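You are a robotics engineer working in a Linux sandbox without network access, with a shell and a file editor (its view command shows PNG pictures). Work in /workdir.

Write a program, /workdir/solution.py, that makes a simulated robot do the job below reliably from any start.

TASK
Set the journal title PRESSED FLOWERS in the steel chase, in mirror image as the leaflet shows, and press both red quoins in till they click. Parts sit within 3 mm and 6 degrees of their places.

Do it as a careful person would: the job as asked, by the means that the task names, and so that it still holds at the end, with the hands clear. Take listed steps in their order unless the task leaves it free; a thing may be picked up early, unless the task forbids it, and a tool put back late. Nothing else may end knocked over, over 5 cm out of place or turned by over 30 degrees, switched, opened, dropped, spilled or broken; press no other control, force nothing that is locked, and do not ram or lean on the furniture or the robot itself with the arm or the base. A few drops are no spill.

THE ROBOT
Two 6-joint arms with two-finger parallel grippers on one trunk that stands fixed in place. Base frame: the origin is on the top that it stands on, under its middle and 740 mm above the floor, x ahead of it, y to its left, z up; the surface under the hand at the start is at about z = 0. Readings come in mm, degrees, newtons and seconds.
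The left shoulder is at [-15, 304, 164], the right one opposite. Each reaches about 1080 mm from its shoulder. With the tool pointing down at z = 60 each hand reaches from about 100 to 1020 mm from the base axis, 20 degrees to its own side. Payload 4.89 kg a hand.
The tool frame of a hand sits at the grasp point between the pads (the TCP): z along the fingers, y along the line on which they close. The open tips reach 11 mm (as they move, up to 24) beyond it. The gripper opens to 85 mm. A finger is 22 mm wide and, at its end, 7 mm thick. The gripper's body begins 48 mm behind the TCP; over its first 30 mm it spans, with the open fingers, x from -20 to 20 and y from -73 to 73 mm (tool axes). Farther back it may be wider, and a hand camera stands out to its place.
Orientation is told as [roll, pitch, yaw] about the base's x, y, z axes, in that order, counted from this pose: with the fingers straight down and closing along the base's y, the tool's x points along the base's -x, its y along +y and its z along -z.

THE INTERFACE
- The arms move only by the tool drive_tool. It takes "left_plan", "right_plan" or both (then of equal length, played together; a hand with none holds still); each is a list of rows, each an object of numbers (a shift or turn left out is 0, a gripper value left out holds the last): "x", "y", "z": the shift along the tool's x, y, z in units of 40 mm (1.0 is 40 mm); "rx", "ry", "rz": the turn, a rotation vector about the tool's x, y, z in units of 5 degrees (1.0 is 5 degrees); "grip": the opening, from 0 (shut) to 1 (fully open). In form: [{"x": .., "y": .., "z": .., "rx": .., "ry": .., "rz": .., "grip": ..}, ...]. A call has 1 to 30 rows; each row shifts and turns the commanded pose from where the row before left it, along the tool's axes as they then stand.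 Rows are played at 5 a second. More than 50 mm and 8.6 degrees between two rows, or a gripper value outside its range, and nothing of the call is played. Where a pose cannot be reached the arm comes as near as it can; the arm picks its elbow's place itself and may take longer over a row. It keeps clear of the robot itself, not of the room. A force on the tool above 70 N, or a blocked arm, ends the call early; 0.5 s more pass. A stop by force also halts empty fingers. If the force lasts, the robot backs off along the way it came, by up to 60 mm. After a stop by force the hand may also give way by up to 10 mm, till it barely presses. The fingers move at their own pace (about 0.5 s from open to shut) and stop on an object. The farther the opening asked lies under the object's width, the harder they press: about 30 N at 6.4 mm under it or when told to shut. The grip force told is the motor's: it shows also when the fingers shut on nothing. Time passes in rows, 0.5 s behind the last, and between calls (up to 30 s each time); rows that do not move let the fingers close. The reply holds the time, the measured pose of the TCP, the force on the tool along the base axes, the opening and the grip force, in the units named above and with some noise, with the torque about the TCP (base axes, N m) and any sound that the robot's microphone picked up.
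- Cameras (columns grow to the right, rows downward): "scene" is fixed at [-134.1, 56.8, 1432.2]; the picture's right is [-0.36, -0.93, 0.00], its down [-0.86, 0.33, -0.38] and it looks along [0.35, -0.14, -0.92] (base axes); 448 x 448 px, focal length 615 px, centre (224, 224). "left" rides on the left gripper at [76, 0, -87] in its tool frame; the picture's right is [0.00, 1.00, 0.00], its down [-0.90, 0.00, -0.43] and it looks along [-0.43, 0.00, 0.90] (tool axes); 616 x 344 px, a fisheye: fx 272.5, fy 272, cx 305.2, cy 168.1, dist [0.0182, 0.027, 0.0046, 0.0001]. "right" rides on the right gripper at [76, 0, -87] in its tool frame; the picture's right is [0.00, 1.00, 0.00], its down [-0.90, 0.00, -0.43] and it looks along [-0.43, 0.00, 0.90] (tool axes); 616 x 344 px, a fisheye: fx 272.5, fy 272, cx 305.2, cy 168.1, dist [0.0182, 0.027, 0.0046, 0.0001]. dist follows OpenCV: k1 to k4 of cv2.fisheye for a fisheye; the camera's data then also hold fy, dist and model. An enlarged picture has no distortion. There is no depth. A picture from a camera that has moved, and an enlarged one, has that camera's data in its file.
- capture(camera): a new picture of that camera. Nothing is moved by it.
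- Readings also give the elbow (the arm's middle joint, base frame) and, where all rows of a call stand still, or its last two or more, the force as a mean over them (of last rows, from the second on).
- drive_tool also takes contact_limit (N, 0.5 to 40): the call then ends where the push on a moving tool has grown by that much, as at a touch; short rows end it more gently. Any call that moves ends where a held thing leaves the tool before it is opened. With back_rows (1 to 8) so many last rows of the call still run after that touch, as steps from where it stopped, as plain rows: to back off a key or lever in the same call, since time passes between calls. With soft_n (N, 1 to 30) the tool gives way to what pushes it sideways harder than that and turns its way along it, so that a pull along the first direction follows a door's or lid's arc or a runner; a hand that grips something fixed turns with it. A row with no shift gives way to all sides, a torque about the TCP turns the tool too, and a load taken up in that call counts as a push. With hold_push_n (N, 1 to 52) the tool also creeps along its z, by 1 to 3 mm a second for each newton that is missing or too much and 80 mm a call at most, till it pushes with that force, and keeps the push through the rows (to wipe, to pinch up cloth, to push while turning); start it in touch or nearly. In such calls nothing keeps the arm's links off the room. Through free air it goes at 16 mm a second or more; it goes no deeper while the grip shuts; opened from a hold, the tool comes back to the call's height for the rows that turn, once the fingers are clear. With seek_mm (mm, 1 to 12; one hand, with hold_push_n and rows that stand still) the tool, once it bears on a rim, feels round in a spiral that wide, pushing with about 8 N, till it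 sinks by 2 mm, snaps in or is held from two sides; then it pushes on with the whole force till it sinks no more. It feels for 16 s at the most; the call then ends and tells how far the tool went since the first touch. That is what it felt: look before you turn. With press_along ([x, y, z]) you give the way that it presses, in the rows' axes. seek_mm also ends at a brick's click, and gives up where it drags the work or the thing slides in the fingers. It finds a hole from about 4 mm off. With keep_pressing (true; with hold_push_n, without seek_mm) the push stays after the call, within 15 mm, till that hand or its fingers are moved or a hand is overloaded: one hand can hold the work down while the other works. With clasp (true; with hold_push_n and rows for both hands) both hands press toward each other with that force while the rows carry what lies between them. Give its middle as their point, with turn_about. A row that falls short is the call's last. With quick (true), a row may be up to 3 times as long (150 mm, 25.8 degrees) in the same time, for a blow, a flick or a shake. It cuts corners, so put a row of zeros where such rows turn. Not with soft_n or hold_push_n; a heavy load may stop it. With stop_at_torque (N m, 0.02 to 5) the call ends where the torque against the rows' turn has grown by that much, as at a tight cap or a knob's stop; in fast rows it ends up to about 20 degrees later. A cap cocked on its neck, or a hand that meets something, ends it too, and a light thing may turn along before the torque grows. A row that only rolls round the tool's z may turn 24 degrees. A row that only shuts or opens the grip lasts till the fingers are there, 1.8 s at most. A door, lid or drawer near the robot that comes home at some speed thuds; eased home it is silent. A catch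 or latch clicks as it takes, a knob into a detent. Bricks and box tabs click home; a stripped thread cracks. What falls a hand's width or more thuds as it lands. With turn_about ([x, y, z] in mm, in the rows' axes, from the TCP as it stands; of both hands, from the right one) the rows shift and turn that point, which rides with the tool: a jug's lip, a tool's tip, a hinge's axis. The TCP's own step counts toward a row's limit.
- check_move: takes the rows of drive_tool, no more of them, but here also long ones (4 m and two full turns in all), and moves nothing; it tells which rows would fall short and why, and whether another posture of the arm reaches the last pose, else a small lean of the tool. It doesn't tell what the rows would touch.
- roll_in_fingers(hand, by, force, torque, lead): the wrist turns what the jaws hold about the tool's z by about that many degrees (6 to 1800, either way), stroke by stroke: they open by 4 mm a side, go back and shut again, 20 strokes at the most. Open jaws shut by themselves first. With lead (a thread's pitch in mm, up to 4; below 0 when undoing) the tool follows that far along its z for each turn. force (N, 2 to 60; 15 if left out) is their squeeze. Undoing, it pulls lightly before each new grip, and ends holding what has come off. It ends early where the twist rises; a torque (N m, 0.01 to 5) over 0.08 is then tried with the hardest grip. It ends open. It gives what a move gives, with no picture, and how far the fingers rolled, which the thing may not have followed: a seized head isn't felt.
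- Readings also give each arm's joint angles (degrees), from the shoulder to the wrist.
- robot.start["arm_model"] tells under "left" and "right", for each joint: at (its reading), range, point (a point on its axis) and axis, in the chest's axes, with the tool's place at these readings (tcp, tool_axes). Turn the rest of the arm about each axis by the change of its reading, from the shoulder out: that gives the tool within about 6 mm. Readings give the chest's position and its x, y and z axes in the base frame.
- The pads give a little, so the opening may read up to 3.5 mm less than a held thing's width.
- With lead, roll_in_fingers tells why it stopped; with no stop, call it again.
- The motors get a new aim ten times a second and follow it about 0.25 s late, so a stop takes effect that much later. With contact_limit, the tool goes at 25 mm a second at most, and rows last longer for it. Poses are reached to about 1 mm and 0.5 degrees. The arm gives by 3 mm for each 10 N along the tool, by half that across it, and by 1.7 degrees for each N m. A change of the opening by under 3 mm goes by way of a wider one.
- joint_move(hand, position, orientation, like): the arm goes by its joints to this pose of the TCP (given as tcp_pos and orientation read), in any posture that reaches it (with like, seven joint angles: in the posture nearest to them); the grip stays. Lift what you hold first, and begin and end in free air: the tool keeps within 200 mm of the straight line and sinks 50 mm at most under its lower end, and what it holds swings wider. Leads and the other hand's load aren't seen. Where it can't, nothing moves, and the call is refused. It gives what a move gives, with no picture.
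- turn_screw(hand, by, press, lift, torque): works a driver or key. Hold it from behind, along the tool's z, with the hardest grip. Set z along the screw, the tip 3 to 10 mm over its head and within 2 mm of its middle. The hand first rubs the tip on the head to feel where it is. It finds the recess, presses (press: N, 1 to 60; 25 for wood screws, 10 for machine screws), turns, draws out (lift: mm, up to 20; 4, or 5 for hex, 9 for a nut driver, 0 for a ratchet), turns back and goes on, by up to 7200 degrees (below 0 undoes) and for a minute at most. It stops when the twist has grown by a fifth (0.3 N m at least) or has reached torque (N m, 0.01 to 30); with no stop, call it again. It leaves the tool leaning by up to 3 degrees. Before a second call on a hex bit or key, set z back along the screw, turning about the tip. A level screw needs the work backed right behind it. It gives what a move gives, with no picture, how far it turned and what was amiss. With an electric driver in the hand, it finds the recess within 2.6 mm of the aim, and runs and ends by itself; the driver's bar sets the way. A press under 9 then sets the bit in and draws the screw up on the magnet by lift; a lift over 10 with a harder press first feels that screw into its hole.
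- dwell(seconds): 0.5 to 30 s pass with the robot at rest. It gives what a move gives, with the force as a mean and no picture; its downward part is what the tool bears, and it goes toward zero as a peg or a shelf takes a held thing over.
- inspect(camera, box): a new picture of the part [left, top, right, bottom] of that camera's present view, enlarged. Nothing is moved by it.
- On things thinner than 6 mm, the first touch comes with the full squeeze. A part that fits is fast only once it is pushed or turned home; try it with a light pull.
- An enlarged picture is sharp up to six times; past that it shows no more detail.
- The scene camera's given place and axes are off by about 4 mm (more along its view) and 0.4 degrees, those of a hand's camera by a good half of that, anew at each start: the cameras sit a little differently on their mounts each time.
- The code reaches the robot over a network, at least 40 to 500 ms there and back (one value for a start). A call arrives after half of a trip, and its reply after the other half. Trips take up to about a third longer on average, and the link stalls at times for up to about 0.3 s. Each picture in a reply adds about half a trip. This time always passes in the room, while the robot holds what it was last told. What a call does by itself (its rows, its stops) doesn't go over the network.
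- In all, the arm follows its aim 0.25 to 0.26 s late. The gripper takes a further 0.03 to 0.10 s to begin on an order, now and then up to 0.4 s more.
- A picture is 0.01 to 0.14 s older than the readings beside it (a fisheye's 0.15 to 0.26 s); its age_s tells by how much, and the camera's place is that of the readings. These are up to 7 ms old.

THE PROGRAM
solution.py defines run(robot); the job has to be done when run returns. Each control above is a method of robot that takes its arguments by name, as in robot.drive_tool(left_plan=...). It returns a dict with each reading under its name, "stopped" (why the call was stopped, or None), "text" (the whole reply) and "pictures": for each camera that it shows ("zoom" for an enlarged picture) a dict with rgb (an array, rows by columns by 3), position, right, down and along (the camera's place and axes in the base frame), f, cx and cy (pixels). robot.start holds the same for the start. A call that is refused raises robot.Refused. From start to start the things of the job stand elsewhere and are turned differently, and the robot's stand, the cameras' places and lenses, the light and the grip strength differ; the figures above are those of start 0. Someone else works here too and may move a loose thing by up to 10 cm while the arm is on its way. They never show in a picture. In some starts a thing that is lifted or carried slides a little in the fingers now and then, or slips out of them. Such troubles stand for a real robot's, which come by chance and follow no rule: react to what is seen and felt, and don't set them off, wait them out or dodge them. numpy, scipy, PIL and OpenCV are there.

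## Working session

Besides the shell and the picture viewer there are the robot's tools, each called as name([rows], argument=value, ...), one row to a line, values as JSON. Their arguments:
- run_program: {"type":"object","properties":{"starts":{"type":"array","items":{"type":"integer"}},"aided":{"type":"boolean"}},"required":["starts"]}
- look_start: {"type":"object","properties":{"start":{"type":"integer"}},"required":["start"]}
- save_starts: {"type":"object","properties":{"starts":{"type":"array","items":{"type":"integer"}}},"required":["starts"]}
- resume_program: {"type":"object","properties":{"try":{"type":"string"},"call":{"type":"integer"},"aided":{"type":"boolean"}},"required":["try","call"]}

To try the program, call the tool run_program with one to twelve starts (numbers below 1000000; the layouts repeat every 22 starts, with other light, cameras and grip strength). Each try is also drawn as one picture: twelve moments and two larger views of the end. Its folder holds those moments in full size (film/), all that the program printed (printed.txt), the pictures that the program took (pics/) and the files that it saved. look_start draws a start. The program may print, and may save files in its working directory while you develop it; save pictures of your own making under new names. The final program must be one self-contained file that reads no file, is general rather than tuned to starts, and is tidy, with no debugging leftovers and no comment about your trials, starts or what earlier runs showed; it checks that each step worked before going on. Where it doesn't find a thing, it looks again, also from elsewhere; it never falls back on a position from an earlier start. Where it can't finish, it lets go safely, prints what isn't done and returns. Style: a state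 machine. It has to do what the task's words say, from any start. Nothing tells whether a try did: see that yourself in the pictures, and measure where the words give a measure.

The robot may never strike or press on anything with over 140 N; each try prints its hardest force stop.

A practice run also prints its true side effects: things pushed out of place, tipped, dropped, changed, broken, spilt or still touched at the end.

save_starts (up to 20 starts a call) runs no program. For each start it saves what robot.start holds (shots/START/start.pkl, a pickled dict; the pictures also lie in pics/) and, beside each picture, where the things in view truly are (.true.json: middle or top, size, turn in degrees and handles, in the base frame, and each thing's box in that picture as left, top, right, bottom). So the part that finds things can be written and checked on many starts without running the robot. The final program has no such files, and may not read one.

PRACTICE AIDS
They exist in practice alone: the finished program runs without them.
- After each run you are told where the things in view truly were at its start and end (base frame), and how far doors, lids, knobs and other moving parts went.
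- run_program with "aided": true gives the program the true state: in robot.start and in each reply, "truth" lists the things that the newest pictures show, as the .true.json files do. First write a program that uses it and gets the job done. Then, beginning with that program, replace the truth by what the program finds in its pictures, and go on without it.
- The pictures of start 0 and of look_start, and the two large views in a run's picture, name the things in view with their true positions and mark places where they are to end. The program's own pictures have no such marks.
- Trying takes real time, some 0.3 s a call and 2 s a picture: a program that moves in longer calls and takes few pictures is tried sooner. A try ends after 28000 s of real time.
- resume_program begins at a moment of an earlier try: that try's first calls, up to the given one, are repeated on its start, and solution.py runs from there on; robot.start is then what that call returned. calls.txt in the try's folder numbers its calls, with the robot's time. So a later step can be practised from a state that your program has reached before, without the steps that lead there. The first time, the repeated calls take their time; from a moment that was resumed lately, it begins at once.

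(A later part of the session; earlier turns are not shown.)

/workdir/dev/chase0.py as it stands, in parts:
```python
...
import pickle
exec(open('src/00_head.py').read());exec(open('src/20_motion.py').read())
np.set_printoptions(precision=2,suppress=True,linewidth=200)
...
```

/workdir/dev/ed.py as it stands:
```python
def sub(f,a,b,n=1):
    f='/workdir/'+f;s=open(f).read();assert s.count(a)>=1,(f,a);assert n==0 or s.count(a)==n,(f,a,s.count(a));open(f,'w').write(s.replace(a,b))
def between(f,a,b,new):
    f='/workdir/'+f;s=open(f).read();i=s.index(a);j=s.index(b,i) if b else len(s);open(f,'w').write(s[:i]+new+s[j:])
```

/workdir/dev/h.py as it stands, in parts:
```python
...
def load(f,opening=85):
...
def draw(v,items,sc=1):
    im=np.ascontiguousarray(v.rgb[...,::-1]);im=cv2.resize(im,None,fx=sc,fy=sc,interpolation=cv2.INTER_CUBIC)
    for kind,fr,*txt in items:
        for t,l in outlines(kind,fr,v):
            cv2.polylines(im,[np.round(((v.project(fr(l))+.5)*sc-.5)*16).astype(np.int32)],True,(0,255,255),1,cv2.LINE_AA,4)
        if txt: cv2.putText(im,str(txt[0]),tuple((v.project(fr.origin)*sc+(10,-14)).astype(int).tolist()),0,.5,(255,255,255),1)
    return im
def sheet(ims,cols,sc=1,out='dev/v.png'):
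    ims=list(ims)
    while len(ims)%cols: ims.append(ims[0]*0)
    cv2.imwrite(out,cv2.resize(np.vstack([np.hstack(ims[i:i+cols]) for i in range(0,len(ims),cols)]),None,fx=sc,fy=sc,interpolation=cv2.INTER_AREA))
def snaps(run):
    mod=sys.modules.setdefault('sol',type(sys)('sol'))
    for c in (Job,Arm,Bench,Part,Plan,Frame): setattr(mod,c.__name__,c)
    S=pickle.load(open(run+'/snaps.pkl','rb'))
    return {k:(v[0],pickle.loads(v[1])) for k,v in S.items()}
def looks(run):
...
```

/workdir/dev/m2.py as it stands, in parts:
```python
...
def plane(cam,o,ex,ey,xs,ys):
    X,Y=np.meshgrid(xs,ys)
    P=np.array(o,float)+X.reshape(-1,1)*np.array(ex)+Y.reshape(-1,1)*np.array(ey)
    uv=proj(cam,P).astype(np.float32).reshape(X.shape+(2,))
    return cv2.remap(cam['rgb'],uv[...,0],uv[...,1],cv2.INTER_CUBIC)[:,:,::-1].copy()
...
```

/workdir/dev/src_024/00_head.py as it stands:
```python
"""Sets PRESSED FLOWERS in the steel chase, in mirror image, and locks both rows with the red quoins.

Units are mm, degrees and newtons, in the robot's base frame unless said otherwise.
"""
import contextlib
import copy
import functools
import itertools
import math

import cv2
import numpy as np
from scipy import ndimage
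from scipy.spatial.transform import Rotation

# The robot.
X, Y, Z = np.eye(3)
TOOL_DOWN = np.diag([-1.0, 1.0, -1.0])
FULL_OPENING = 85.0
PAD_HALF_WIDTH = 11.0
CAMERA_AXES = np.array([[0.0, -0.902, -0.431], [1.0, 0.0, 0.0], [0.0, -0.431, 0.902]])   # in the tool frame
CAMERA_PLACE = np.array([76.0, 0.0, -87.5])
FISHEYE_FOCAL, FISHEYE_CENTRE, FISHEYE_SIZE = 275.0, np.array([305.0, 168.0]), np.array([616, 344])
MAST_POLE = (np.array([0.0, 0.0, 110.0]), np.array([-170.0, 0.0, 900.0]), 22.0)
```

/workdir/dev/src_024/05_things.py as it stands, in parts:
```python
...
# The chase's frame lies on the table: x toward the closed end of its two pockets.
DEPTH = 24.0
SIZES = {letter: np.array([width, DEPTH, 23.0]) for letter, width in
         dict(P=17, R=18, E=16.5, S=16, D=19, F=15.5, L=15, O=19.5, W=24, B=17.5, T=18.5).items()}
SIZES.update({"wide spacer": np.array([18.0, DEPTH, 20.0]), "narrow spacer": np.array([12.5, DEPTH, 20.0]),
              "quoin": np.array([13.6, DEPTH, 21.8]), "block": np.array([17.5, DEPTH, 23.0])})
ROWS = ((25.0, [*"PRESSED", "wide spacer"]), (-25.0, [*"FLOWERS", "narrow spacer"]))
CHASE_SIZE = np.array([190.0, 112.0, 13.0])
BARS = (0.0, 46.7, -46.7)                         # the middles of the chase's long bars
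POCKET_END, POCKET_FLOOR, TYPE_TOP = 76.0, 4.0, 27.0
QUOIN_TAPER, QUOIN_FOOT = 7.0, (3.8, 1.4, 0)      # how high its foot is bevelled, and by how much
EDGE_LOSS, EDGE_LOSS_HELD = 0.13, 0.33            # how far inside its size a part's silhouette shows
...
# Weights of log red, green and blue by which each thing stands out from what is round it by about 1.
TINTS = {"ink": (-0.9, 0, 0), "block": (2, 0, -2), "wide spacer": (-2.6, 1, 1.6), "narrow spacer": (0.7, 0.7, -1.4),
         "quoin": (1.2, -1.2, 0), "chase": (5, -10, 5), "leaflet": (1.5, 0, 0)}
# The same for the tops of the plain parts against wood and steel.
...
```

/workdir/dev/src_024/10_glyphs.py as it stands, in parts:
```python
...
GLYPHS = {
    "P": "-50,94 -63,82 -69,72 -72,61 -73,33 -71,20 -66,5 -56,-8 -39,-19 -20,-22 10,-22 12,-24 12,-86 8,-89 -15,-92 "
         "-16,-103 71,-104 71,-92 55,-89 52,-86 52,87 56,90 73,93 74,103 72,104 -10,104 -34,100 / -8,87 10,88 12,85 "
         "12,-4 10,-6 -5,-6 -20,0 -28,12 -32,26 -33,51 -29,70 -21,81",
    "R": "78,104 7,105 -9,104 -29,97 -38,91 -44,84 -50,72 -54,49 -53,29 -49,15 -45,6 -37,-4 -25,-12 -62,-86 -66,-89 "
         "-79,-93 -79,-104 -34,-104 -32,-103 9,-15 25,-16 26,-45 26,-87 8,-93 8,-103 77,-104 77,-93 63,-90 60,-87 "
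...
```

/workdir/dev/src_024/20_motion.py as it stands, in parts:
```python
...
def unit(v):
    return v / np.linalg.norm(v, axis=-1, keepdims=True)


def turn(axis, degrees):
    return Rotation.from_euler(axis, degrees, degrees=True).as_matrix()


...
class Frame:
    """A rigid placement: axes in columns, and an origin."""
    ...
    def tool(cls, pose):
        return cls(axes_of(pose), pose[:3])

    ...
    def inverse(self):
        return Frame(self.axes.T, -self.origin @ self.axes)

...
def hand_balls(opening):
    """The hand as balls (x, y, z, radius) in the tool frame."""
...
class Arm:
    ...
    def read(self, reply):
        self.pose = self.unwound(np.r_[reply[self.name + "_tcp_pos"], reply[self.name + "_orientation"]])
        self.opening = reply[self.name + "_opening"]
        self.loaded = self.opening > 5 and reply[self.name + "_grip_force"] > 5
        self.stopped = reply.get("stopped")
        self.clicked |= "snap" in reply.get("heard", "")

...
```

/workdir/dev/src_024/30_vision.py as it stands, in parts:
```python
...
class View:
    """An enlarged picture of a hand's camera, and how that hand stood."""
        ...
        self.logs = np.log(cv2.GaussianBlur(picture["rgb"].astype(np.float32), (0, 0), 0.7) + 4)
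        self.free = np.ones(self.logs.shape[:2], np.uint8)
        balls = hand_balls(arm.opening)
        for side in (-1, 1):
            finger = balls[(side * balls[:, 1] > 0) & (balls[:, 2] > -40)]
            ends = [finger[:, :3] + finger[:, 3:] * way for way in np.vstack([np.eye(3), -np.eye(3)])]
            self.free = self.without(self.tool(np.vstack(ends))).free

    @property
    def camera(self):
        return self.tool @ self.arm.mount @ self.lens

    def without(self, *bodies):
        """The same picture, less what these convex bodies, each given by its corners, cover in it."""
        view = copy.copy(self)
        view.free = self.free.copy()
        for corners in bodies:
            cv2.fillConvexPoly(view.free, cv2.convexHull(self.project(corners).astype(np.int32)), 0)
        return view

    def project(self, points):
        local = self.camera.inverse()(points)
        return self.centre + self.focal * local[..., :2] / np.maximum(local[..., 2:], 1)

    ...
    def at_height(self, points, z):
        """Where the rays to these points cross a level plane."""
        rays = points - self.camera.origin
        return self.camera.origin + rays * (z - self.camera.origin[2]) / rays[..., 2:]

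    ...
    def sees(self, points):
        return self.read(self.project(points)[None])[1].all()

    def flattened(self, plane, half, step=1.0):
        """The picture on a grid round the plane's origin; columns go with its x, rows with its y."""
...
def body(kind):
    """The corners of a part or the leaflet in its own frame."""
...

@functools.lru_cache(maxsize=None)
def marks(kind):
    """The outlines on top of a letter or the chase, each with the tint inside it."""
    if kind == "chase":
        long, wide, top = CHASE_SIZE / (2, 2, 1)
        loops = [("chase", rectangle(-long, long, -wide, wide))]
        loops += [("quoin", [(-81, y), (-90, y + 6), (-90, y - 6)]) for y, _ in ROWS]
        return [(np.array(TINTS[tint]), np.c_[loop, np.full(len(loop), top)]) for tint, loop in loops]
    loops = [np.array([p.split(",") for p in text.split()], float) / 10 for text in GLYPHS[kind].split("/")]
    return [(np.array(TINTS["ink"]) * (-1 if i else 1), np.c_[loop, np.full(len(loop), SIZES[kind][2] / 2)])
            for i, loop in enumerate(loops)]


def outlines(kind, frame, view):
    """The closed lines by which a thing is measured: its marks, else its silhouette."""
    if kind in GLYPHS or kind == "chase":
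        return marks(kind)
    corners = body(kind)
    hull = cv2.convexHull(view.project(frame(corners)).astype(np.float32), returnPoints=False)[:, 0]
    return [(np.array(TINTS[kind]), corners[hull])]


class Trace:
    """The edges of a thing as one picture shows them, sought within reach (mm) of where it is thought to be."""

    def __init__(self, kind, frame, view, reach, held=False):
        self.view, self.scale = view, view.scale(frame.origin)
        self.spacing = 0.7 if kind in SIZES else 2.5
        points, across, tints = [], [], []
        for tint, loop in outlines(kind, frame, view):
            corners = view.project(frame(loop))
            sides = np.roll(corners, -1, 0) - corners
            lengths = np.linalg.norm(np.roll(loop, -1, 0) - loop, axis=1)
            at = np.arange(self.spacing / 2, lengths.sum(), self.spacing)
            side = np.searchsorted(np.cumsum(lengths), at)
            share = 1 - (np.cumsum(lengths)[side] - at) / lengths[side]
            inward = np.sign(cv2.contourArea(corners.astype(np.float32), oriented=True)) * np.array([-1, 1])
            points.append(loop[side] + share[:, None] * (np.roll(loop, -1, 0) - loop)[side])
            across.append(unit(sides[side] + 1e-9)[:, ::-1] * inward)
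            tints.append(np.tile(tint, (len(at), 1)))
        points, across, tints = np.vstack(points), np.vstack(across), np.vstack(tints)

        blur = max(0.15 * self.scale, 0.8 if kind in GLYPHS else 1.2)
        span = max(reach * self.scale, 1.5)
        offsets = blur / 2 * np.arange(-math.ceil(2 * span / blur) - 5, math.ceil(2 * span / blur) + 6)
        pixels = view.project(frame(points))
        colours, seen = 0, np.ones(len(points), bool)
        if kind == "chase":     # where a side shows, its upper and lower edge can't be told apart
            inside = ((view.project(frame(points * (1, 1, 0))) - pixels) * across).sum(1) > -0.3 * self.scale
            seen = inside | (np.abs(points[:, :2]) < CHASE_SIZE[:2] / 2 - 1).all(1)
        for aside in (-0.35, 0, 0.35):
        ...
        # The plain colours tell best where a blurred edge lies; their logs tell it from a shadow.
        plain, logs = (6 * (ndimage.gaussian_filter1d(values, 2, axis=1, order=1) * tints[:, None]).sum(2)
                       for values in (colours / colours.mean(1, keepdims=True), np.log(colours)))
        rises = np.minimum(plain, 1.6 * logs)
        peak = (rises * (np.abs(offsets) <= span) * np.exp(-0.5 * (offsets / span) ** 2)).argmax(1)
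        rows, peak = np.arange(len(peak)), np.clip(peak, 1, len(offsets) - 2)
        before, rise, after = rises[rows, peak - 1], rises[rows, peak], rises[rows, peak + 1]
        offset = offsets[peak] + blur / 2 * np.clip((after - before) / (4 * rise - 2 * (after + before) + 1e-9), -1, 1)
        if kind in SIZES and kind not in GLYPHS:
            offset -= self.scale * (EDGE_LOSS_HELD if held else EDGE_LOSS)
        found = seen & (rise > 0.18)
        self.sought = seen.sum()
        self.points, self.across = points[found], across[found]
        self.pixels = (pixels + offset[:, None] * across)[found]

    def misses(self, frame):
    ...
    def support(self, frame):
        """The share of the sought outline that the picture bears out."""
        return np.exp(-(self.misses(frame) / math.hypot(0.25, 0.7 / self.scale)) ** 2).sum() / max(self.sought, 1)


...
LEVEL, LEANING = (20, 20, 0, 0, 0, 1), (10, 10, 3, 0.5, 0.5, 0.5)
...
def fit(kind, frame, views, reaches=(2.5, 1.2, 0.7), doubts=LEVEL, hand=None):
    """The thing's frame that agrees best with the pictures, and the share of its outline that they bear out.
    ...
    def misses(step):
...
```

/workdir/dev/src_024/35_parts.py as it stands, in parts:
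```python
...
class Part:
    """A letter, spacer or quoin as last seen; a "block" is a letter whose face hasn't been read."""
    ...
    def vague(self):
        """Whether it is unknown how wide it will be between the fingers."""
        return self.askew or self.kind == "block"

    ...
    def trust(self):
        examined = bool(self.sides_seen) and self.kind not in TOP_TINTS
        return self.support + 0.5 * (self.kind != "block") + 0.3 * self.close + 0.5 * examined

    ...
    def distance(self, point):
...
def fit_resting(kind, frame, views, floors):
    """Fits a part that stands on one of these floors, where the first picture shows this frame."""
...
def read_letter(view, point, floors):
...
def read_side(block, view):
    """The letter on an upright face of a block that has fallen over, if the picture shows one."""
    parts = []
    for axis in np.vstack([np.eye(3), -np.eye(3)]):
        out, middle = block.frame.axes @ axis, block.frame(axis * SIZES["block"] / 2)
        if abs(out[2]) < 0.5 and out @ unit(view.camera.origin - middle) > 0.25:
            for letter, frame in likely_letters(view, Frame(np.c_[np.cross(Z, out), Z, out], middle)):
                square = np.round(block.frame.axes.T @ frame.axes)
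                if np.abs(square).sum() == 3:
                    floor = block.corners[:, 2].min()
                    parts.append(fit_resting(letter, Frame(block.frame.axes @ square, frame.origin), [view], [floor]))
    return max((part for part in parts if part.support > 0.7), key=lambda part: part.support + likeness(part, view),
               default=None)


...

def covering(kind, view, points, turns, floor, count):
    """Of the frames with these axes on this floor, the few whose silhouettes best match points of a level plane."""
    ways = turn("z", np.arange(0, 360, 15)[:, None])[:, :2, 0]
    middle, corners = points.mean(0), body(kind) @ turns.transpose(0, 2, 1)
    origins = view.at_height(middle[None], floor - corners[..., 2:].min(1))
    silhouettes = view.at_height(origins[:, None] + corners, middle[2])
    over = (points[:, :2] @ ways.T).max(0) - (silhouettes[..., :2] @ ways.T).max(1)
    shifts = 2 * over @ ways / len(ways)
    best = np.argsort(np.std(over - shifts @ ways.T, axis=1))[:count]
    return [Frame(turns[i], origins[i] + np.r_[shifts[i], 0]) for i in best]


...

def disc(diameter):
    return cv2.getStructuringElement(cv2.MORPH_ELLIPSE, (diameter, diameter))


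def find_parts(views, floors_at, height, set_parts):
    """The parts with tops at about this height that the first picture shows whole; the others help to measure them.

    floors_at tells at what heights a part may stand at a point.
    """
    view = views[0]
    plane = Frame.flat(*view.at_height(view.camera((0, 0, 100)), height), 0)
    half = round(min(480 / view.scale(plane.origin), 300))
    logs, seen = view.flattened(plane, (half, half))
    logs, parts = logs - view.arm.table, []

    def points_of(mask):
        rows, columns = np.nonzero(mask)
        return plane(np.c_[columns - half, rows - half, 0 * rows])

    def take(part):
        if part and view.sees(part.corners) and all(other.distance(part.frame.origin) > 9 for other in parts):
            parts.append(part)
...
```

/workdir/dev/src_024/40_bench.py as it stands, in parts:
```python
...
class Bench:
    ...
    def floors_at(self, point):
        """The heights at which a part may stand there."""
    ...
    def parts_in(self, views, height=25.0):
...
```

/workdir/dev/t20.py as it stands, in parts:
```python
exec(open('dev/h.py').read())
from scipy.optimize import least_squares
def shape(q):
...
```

View /workdir/dev/v.png

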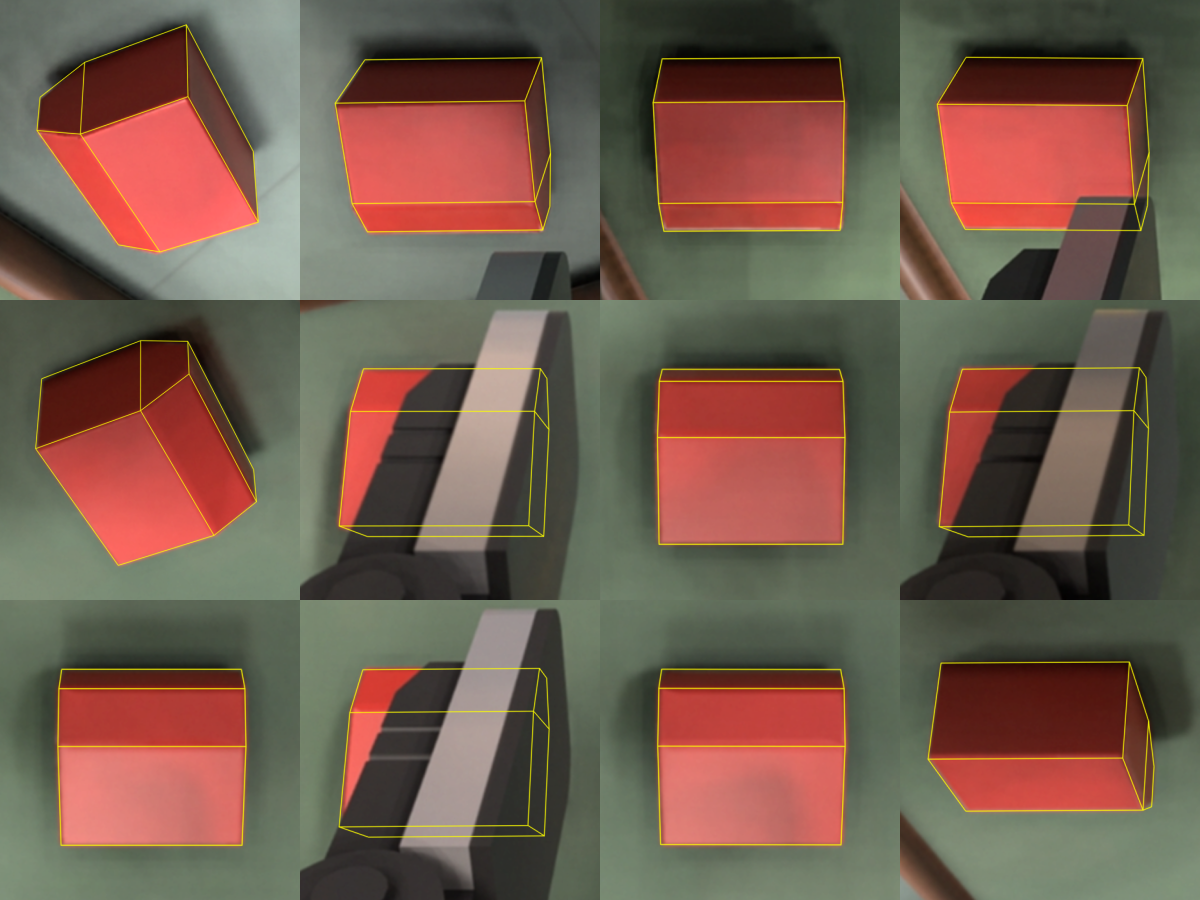

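```bash
cd /workdir; cat > dev/crop.py <<'E'
# usage: crop.py run:n[,n..] ... crops round the picture centre
exec(open('dev/h.py').read())
ims=[];h=int(__import__('os').environ.get('H',150))
for a in sys.argv[1:]:
    r,ns=a.split(':');L=looks('runs/'+r.replace('_','_start'));sel=[]
    for n in ns.split(','):
        if '-' in n: lo,hi=map(int,n.split('-'));sel+=[v for v in L if lo<=v.n<=hi]
        else: sel.append(min(L,key=lambda v:abs(v.n-int(n))))
    for v in sel:
        c=np.array(v.rgb.shape[:2])//2;im=cv2.resize(v.rgb[c[0]-h:c[0]+h,c[1]-h:c[1]+h,::-1],(250,250),interpolation=cv2.INTER_AREA);cv2.putText(im,f'{r[4:]} {v.n} {v.state[:4]}',(3,15),0,.5,(0,255,255),1);ims.append(im)
sheet(ims[:20],5,1)
E
python3 dev/crop.py 025_52:466-520,629-641 025_44:148-160 025_50:181-193; python3 dev/tr.py 025_start44 147 170 | cut -c1-200;  python3 dev/tr.py 025_start50 180 200 | cut -c1-200; sed -n 636,648p runs/025_start52/calls.txt | cut -c1-200
```

```text
[2] #147 212s choose E [399.4 -2.39 11.5] s0.94 right [0 0 39] op36.0 
appr line pick [2] #156 229s lose 
[2] #157 232s search | 
[2] #160 232s choose E [398.94 -3.9 11.5] s0.95 right [0 0 39] op36.0 
appr line pick  held s0.98 d[-0 1.05 -0.99] rot[0 -0.42 -0.55] 
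carr 
[5] #180 256s choose E [425.27 99.94 11.5] s0.93 left [0 0 -14] op36.0 
appr line pick [5] #191 272s lose 
[5] #192 274s search | 
[5] #195 274s choose E [370.98 97.13 11.5] s0.96 left [0 0 -14] op36.0 
appr line pick  held s0.98 d[0.52 0.99 -1] rot[-0 -0.61 0.02] 
636 919.9 s inspect
637 920.2 s check_move
638 921.3 s drive_tool
639 923.3 s drive_tool
640 925.8 s drive_tool
641 926.7 s drive_tool
642 927.6 s drive_tool
643 928.5 s drive_tool
644 929.8 s drive_tool
645 931.1 s drive_tool
646 932.2 s drive_tool
647 933.3 s drive_tool
648 933.6 s check_move
```

View /workdir/dev/v.png

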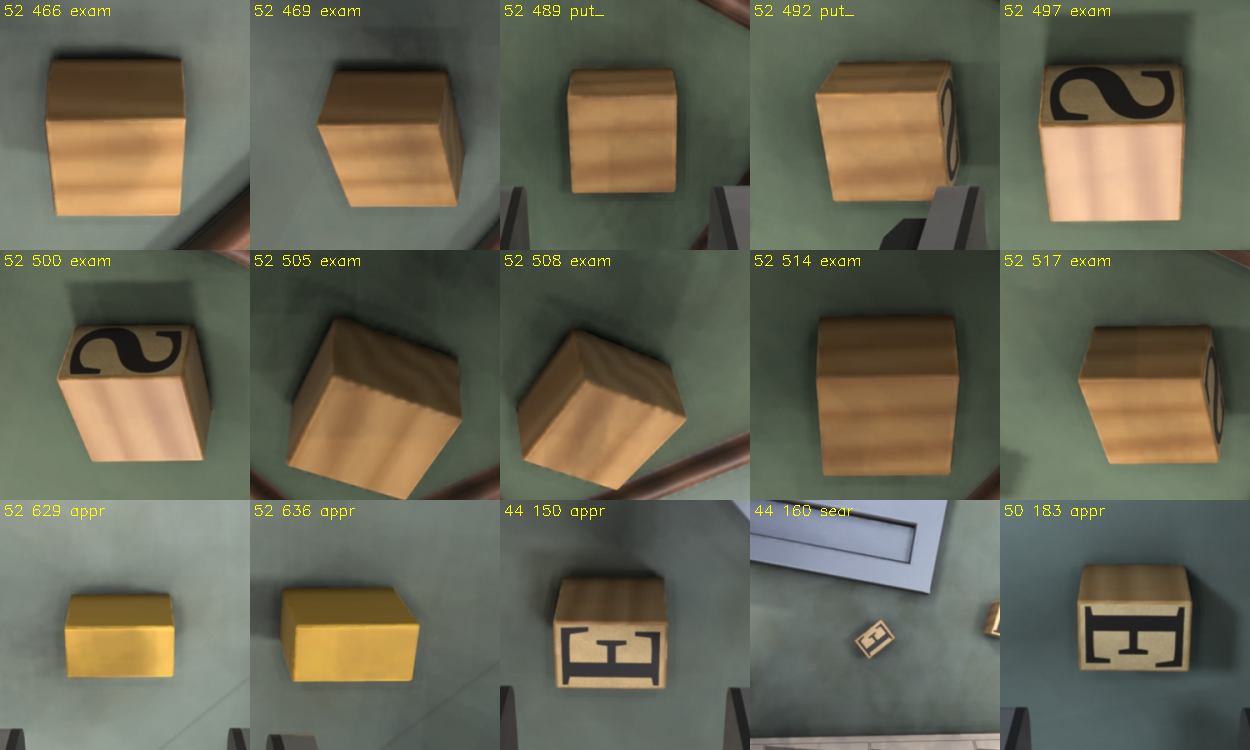

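```bash
cd /workdir; cat > dev/t21.py <<'E'
exec(open('dev/h.py').read())
ims=[]
for r,n in (('025_start62',530),('025_start62',541),('024_start16',1170),('025_start62',538),('024_start18',None)):
    L=looks('runs/'+r)
    v=min(L,key=lambda v:abs(v.n-n)) if n else [v for v in L if v.state=='approach'][-3]
    l=cv2.GaussianBlur(v.logs,(0,0),1.5)-v.arm.table;red=l[...,0]-l[...,1];yel=l[...,1]-l[...,2]
    f=lambda a,lo,hi:cv2.applyColorMap(np.clip((a-lo)/(hi-lo)*255,0,255).astype(np.uint8),cv2.COLORMAP_TURBO)
    ims+=[v.rgb[...,::-1],f(red,0,1.5),f(yel,-.5,1),f(l.mean(2),-1.5,1.5)]
bar=cv2.applyColorMap(np.tile(np.linspace(0,255,616).astype(np.uint8),(30,1)),cv2.COLORMAP_TURBO);ims[1][:30]=bar
for i in range(1,6): ims[1][:30,int(i*616/6)]=0
sheet(ims,4,0.42)
E
python3 dev/t21.py
```

```text
Still running in the background as job /tmp/bash_jobs.1000/41254270f760 (pid 6579).
```

View /workdir/dev/v.png

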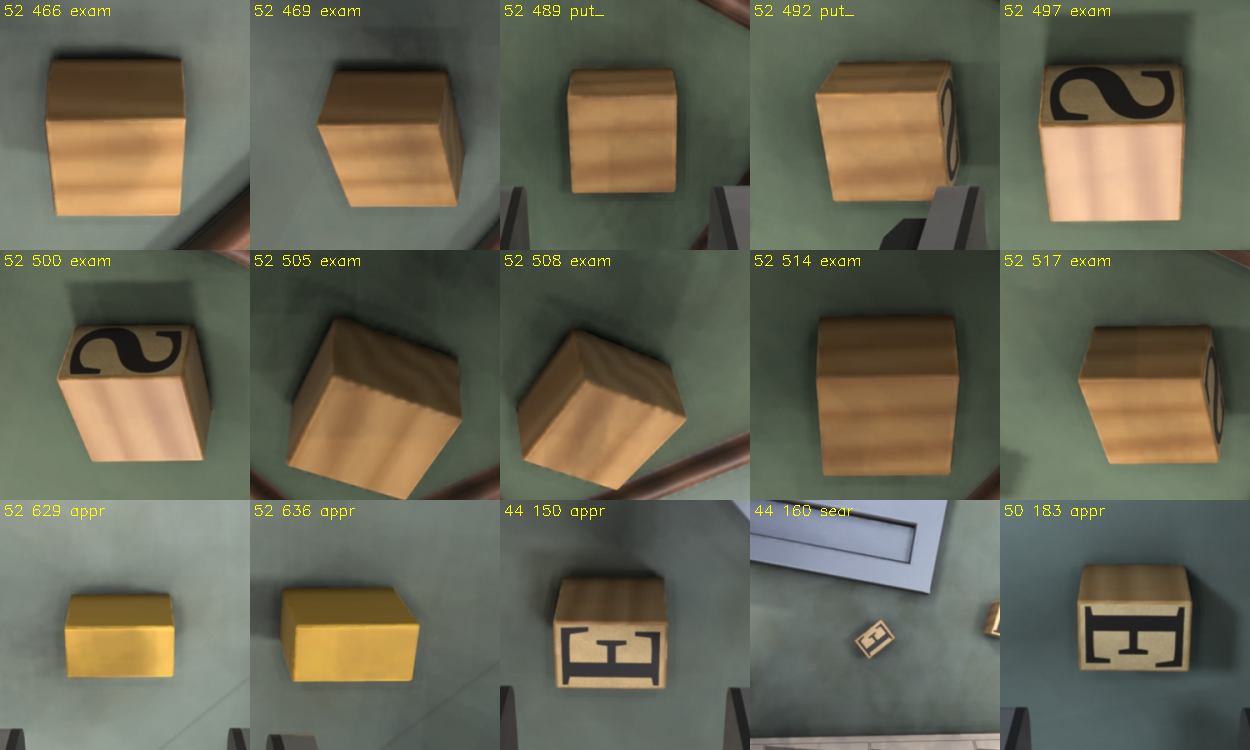

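```bash
ps aux --sort=-%cpu | head -5; free -m; cat /tmp/bash_jobs.1000/41254270f760/std*
```

```text
USER       PID %CPU %MEM    VSZ   RSS TTY      STAT START   TIME COMMAND
agent     6609 25.0  0.0   7112  3508 ?        R    07:56   0:00 ps aux --sort=-%cpu
agent     6610  8.3  0.0   7696  2444 ?        S    07:56   0:00 head -5
root        48  1.2  0.0      0     0 ?        R    Dec21  10:45 [kswapd0]
               total        used        free      shared  buff/cache   available
Mem:            3987        3899          87          13          39          87
Swap:              0           0           0
```

```bash
kill -9 6582; sleep 2; cd /workdir; python3 - <<'E'
exec(open('dev/ed.py').read())
between('dev/h.py','def looks(run):',None,'''class Lazy(View):
    def __getattr__(s,k):
        if k not in ('rgb','logs','free') : raise AttributeError(k)
        s.rgb=cv2.imdecode(s.png,1);s.logs=np.log(s.rgb.astype(np.float32)+4);s.free=np.ones(s.logs.shape[:2],np.uint8)
        balls=hand_balls(s.opening)
        for side in (-1,1):
            finger=balls[(side*balls[:,1]>0)&(balls[:,2]>-40)]
            s.free=s.without(s.tool(np.vstack([finger[:,:3]+finger[:,3:]*w for w in np.vstack([np.eye(3),-np.eye(3)])]))).free
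        return s.__dict__[k]
    def drop(s):
        for k in ('rgb','logs','free'): s.__dict__.pop(k,None)
    def without(s,*b): s.free;return View.without(s,*b)
def looks(run):
    S=snaps(run);out=[]
    for n,state,d in pickle.load(open(run+'/looks.pkl','rb')):
        k=max(k for k in S if k<n);job=S[k][1];last=S[max(S)][1]
        arm=[a for a in last.arms if a.name==d['arm']][0]
        v=Lazy.__new__(Lazy);v.arm=arm;v.tool=Frame(*d['tool']);v.lens=Frame(*d['lens']);v.focal=d['focal'];v.centre=d['centre'];v.png=d['logs']
        v.n=n;v.state=state;v.job=job;v.opening=d['opening'];v.run=run;out.append(v)
    return out
''')
E
time timeout 200 python3 dev/t21.py
```

```text
real	0m3.209s
user	0m2.442s
sys	0m0.636s
```

View /workdir/dev/v.png

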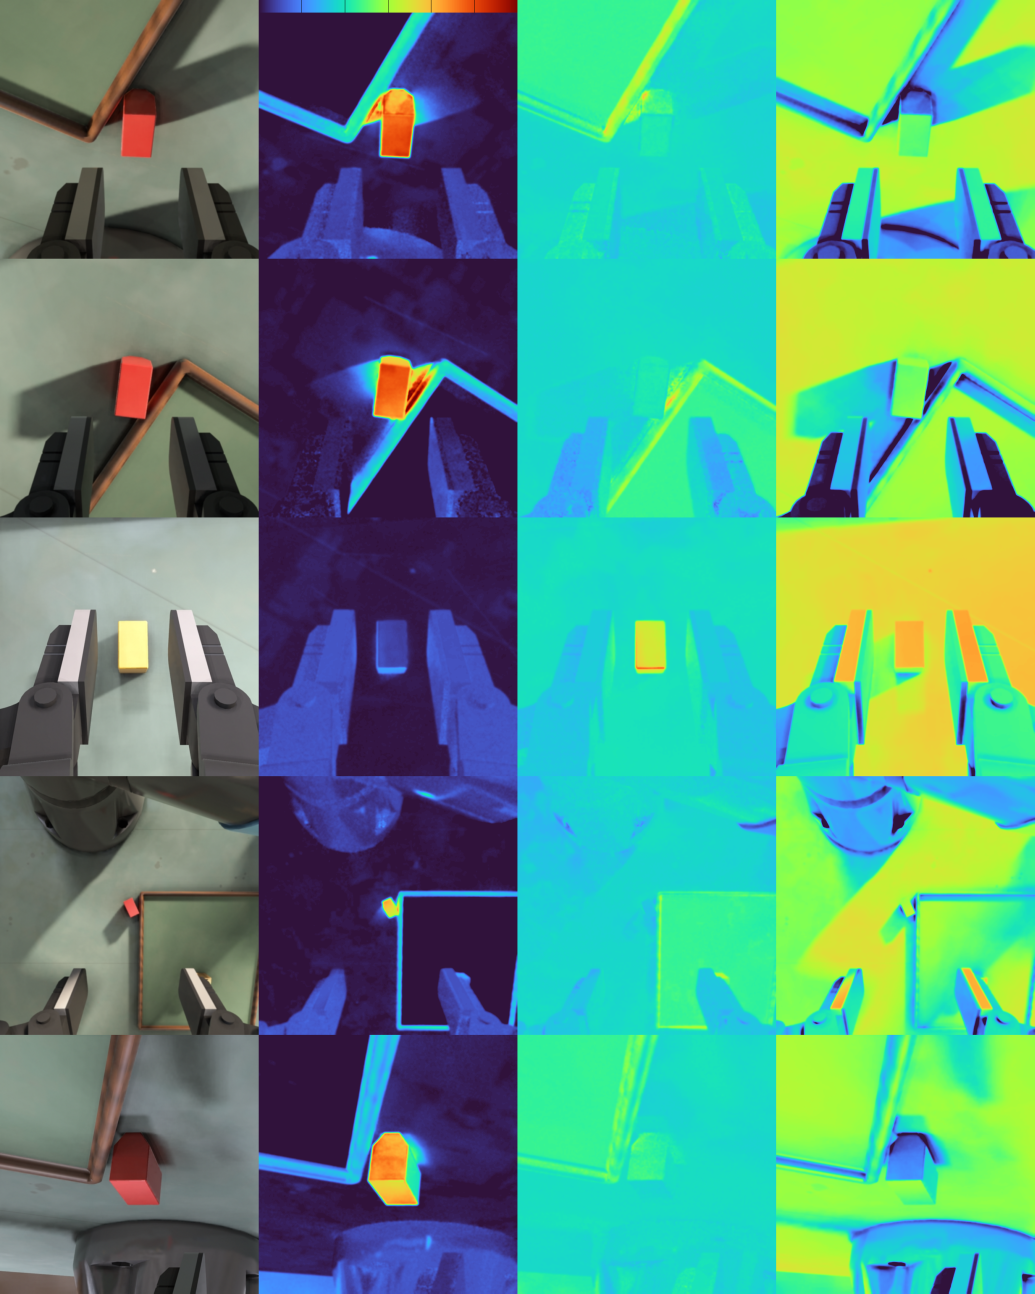

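```bash
cd /workdir; python3 - <<'E'
exec(open('dev/ed.py').read())
sub('src/00_head.py','from scipy.spatial.transform','from scipy.spatial import ConvexHull\nfrom scipy.spatial.transform')
between('src/05_things.py','DEPTH = 24.0','ROWS =','''DEPTH = 24.0
WIDTHS = dict(P=17, R=18, E=16.5, S=16, D=19, F=15.5, L=15, O=19.5, W=24, B=17.5, T=18.5)
BLOCKS = {"thin block": 15.8, "block": 18.2, "wide block": 24}      # letters whose faces haven't been read
SIZES = {kind: np.array([width, DEPTH, 23.0]) for kind, width in (WIDTHS | BLOCKS).items()}
SIZES.update({"wide spacer": np.array([18.0, DEPTH, 20.0]), "narrow spacer": np.array([12.5, DEPTH, 20.0]),
              "quoin": np.array([13.8, DEPTH, 21.0])})
''')
sub('src/05_things.py','QUOIN_TAPER, QUOIN_FOOT = 7.0, (3.8, 1.4, 0)  ','QUOIN_TAPER, QUOIN_FOOT = 6.5, (3.7, 0, 0)    ')
sub('src/05_things.py','''TINTS = {"ink": (-0.9, 0, 0), "block": (2, 0, -2), "wide spacer": (-2.6, 1, 1.6), "narrow spacer": (0.7, 0.7, -1.4),
         "quoin": (1.2, -1.2, 0), "chase": (5, -10, 5), "leaflet": (1.5, 0, 0)}''','''TINTS = {"ink": (-0.9, 0, 0), "wide spacer": (-2.6, 1, 1.6), "narrow spacer": (0.7, 0.7, -1.4), "quoin": (1.2, -1.2, 0),
         "crease": (0.7, 0.7, 0.7), "chase": (5, -10, 5), "leaflet": (1.5, 0, 0)} | dict.fromkeys(BLOCKS, (2, 0, -2))''')
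between('src/30_vision.py','def outlines(','        blur = max(','''@functools.lru_cache(maxsize=None)
def faces(kind):
    """The outward normal of each face of a part, and which corners it has."""
    planes = np.unique(ConvexHull(body(kind)).equations.round(6), axis=0)
    return [(plane[:3], np.abs(body(kind) @ plane[:3] + plane[3]) < 0.01) for plane in planes]


def creases(kind, frame, view):
    """The edges between the faces that a picture shows: their two ends, and the middle of the lighter face."""
    corners, eye = body(kind), unit(frame.inverse()(view.camera.origin))

    def lightness(face):
        return view.read(view.project(frame((corners[face] + corners[face].mean(0)) / 2))[None])[0].mean()

    shown = sorted((face for normal, face in faces(kind) if normal @ eye > 0.2), key=lightness)
    return [np.vstack([corners[dark & light], corners[light].mean(0)])
            for dark, light in itertools.combinations(shown, 2) if (dark & light).sum() == 2]


def outlines(kind, frame, view):
    """The loops by which a thing is measured, each with the tint inside it and how many of its sides count."""
    if kind in GLYPHS or kind == "chase":
        return [(tint, loop, len(loop)) for tint, loop in marks(kind)]
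    corners = body(kind)
    hull = cv2.convexHull(view.project(frame(corners)).astype(np.float32), returnPoints=False)[:, 0]
    inner = creases(kind, frame, view) if kind in SIZES else []
    return [(TINTS[kind], corners[hull], len(hull))] + [(TINTS["crease"], loop, 1) for loop in inner]


class Trace:
    """The edges of a thing as one picture shows them, sought within reach (mm) of where it is thought to be."""

    def __init__(self, kind, frame, view, reach, held=False):
        self.view, self.scale = view, view.scale(frame.origin)
        self.spacing = 0.7 if kind in SIZES else 2.5
        self.tolerance = math.hypot(0.45 if kind in BLOCKS else 0.25, 0.7 / self.scale)
        points, across, tints = [], [], []
        for tint, loop, count in outlines(kind, frame, view):
            corners = view.project(frame(loop))
            sides = np.roll(corners, -1, 0) - corners
            lengths = np.linalg.norm(np.roll(loop, -1, 0) - loop, axis=1)
            at = np.arange(self.spacing / 2, lengths[:count].sum(), self.spacing)
            side = np.searchsorted(np.cumsum(lengths), at)
            share = 1 - (np.cumsum(lengths)[side] - at) / lengths[side]
            inward = np.sign(cv2.contourArea(corners.astype(np.float32), oriented=True)) * np.array([-1, 1])
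            points.append(loop[side] + share[:, None] * (np.roll(loop, -1, 0) - loop)[side])
            across.append(unit(sides[side] + 1e-9)[:, ::-1] * inward)
            tints.append(np.tile(tint, (len(at), 1)))
        silhouette = len(points[0]) if kind in SIZES and kind not in GLYPHS else 0
        points, across, tints = np.vstack(points), np.vstack(across), np.vstack(tints)

''')
sub('src/30_vision.py','''        if kind in SIZES and kind not in GLYPHS:
            offset -= self.scale * (EDGE_LOSS_HELD if held else EDGE_LOSS)
''','''        offset[:silhouette] -= self.scale * (EDGE_LOSS_HELD if held else EDGE_LOSS)
''')
sub('src/30_vision.py','self.misses(frame) / math.hypot(0.25, 0.7 / self.scale))','self.misses(frame) / self.tolerance)')
between('src/35_parts.py','def covering(','def disc(','''def covering(kind, view, plane, votes, turns, floor, count):
    """Of the frames with these axes on this floor, the few whose silhouettes on a plane gather the most votes."""
    corners = body(kind) @ turns.transpose(0, 2, 1)
    origins = view.at_height(plane.origin[None], floor - corners[..., 2:].min(1))
    silhouettes = plane.inverse()(view.at_height(origins[:, None] + corners, plane.origin[2]))[..., :2]
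    stamps = np.zeros((len(turns), 61, 61), np.float32)
    for canvas, silhouette in zip(stamps, silhouettes):
        cv2.fillConvexPoly(canvas, cv2.convexHull(np.round(16 * (silhouette + 30)).astype(np.int32)), 1, shift=4)
    windows = np.lib.stride_tricks.sliding_window_view(votes, (61, 61)).reshape(17 * 17, -1)
    sums = stamps.reshape(len(turns), -1) @ windows.T
    rows, columns = np.divmod(sums.argmax(1), 17)
    return [Frame(turns[i], origins[i] + (columns[i] - 8, rows[i] - 8, 0)) for i in np.argsort(-sums.max(1))[:count]]


def match_blob(kinds, views, plane, votes, floors):
    """The part, standing, lying or leaning, whose silhouette covers the votes round the plane's origin; or None."""
    view, scale = views[0], views[0].scale(plane.origin)
    yaws, rests = turn("z", np.arange(0, 180, 10)[:, None]), [np.eye(3), turn("y", 90), turn("x", 90)]
    if "quoin" in kinds and scale > 3:
        rests += [turn("y", -90), turn("x", -90), turn("x", 180)]
    flat = max((fit_resting(kind, frame, views, floors) for kind in kinds for rest in rests
                for frame in covering(kind, view, plane, votes, yaws @ rest, floors[0], 2)),
               key=lambda part: part.support + 0.05 * part.upright)
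    if flat.support < (0.65 if len(views) > 1 else 0.4):
        turns = Rotation.random(2000, 0).as_matrix()
        parts = [Part(kind, *fit(kind, frame, views, (4, 2.5, 1.2, 0.7), LEANING), scale) for kind in kinds
                 for floor in floors for frame in covering(kind, view, plane, votes, turns, floor, 8 // len(kinds))]
        for part in sorted(parts, key=lambda part: -part.support):
            if part.support > max(0.5, flat.support + 0.15) and part.corners[:, 2].min() > floors[0] - 3:
                return part
    return flat if flat.support > (0.3 if flat.unread else 0.4) else None


def colour_masks(logs, table):
    """Where a picture has the colour of each kind of part. Yellow pales where it is very bright."""
    glaring, logs = logs[..., 0] > math.log(235), logs - table
    red, yellow = logs[..., 0] - logs[..., 1], logs[..., 1] - logs[..., 2]
    return {("quoin",): (red > 0.5) & (yellow < 0.25),
            ("narrow spacer",): (yellow > 0.4 - 0.2 * glaring) & (yellow > 1.35 * red),
            ("wide spacer",): (logs @ TINTS["wide spacer"] > 0.5) & (yellow < -0.15),
            tuple(BLOCKS): (red > 0.12) & (red < 0.6) & (yellow > 0.1) & (yellow < 0.6)}


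''')
between('src/35_parts.py','    logs, parts = logs - view.arm.table, []',None,'''    masks, logs, parts = colour_masks(cv2.GaussianBlur(logs, (0, 0), 0.7), view.arm.table), logs - view.arm.table, []

    def point_at(row, column):
        return plane((column - half, row - half, 0))

    def take(part):
        if part and view.sees(part.corners) and all(other.distance(part.frame.origin) > 9 for other in parts):
            parts.append(part)

    ink = cv2.morphologyEx(logs[..., 0].astype(np.float32), cv2.MORPH_BLACKHAT, disc(7))
    warm = cv2.dilate(((logs[..., 0] - logs[..., 2] > 0.1) & (logs[..., 0] > -0.3)).astype(np.uint8), disc(5))
    inky = cv2.GaussianBlur(np.clip(ink - 0.15, 0, 0.6) * warm * seen, (0, 0), 5)
    for point in itertools.starmap(point_at, np.argwhere((inky == ndimage.maximum_filter(inky, 11)) & (inky > 0.06))):
        if floors_at(point) and all(part.distance(point) > 9 for part in parts):
            take(read_letter(view, point, floors_at(point)))
    for kinds, mask in masks.items():
        wooden = "block" in kinds
        alike = [part for part in set_parts if wooden or part.kind in kinds] + parts * (wooden or "narrow spacer" in kinds)
        rest = [each.without(*(part.corners for part in alike)) for each in views]
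        free = cv2.erode(rest[0].flattened(plane, (half, half))[1].astype(np.uint8), disc(3))
        mask = cv2.morphologyEx(mask.astype(np.uint8), cv2.MORPH_CLOSE, disc(7 if wooden else 3)) & free
        votes = np.pad((2 * mask.astype(np.float32) - 1) * free, 38)
        blobs = cv2.connectedComponentsWithStats(cv2.morphologyEx(mask, cv2.MORPH_OPEN, disc(11 if wooden else 7)))
        for area, (column, row) in zip(blobs[2][1:, cv2.CC_STAT_AREA], blobs[3][1:].round().astype(int)):
            point = point_at(row, column)
            if 150 < area < 1500 and floors_at(point):
                window = votes[row:row + 77, column:column + 77]
                take(match_blob(kinds, rest, Frame.flat(*point, 0), window, floors_at(point)))
    return parts
''')
sub('src/35_parts.py','''    @property
    def vague(self):''','''    @property
    def unread(self):
        return self.kind in BLOCKS

    @property
    def vague(self):''')
sub('src/35_parts.py','self.askew or self.kind == "block"','self.askew or self.unread')
sub('src/35_parts.py','(self.kind != "block")','(not self.unread)')
sub('src/35_parts.py','axis * SIZES["block"] / 2','axis * SIZES[block.kind] / 2')
sub('dev/h.py','''        for t,l in outlines(kind,fr,v):
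            cv2.polylines(im,[np.round(((v.project(fr(l))+.5)*sc-.5)*16).astype(np.int32)],True,''','''        for t,l,*c in outlines(kind,fr,v):
            cv2.polylines(im,[np.round(((v.project(fr(l[:2] if c==[1] else l))+.5)*sc-.5)*16).astype(np.int32)],True,''')
E
grep -n '"block"' src/*.py | cut -c1-150
cat > dev/ev.py <<'E'
# usage: ev.py out.pkl runs... : detection on all close looks whose target is not a read upright letter
exec(open('dev/h.py').read())
def groups(run):
    L=looks(run);i=0
    while i<len(L):
        v=L[i];W=[v]
        if v.state in('examine','approach','put_down'):
            if i+1<len(L) and L[i+1].state==v.state and L[i+1].n-v.n<=8 and abs(np.linalg.norm(L[i+1].tool.origin-v.tool.origin)-42)<5 and np.abs(L[i+1].tool.axes-v.tool.axes).max()<.1: W.append(L[i+1])
            if len(W)==2: yield W
        i+=len(W)
def target(v):
    o=v.camera.origin;a=v.camera.axes[:,2];return o+a*(12-o[2])/a[2]
if __name__=='__main__':
    out={}
    for r in sys.argv[2:]:
        for W in groups(r):
            t=time.time();P=W[0].job.bench.parts_in(W);c=target(W[0])
            out[r,W[0].n]=(c,[(p.kind,p.frame.axes,p.frame.origin,p.support) for p in P if not(p.kind in GLYPHS)],time.time()-t,[p.frame.origin for p in P if p.kind in GLYPHS])
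            for v in W: v.drop()
        pickle.dump(out,open(sys.argv[1],'wb'))
E
(timeout 560 python3 dev/ev.py dev/n1.pkl runs/025_* &  SRC=dev/src_024 timeout 560 python3 dev/ev.py dev/o1.pkl runs/025_* ; wait)
```

```text
src/05_things.py:6:BLOCKS = {"thin block": 15.8, "block": 18.2, "wide block": 24}      # letters whose faces haven't been read
src/35_parts.py:6:    """A letter, spacer or quoin as last seen; a "block" is a letter whose face hasn't been read."""
src/35_parts.py:227:        wooden = "block" in kinds
src/40_bench.py:106:            part.kind == "block" or not part.close and kinds.count(part.kind) > needed.count(part.kind) + (part.kind in "BT"))),
src/40_bench.py:107:            key=lambda part: -part.support - (part.kind == "block"))
src/50_job.py:196:        unread = [part for part in bench.loose if part.kind == "block" and part.close and part.support > 0.45]
src/50_job.py:250:                if part.kind == "block" and not part.askew:
src/50_job.py:252:                if part.support > 0.5 and (part.kind != "block" or part.askew):
src/50_job.py:332:            self.bench.note([Part(slot.kind if slot.kind in TOP_TINTS else "block", slot.frame, 0)])
src/50_job.py:346:        if plan.part.upright and plan.part.kind != "block":
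```

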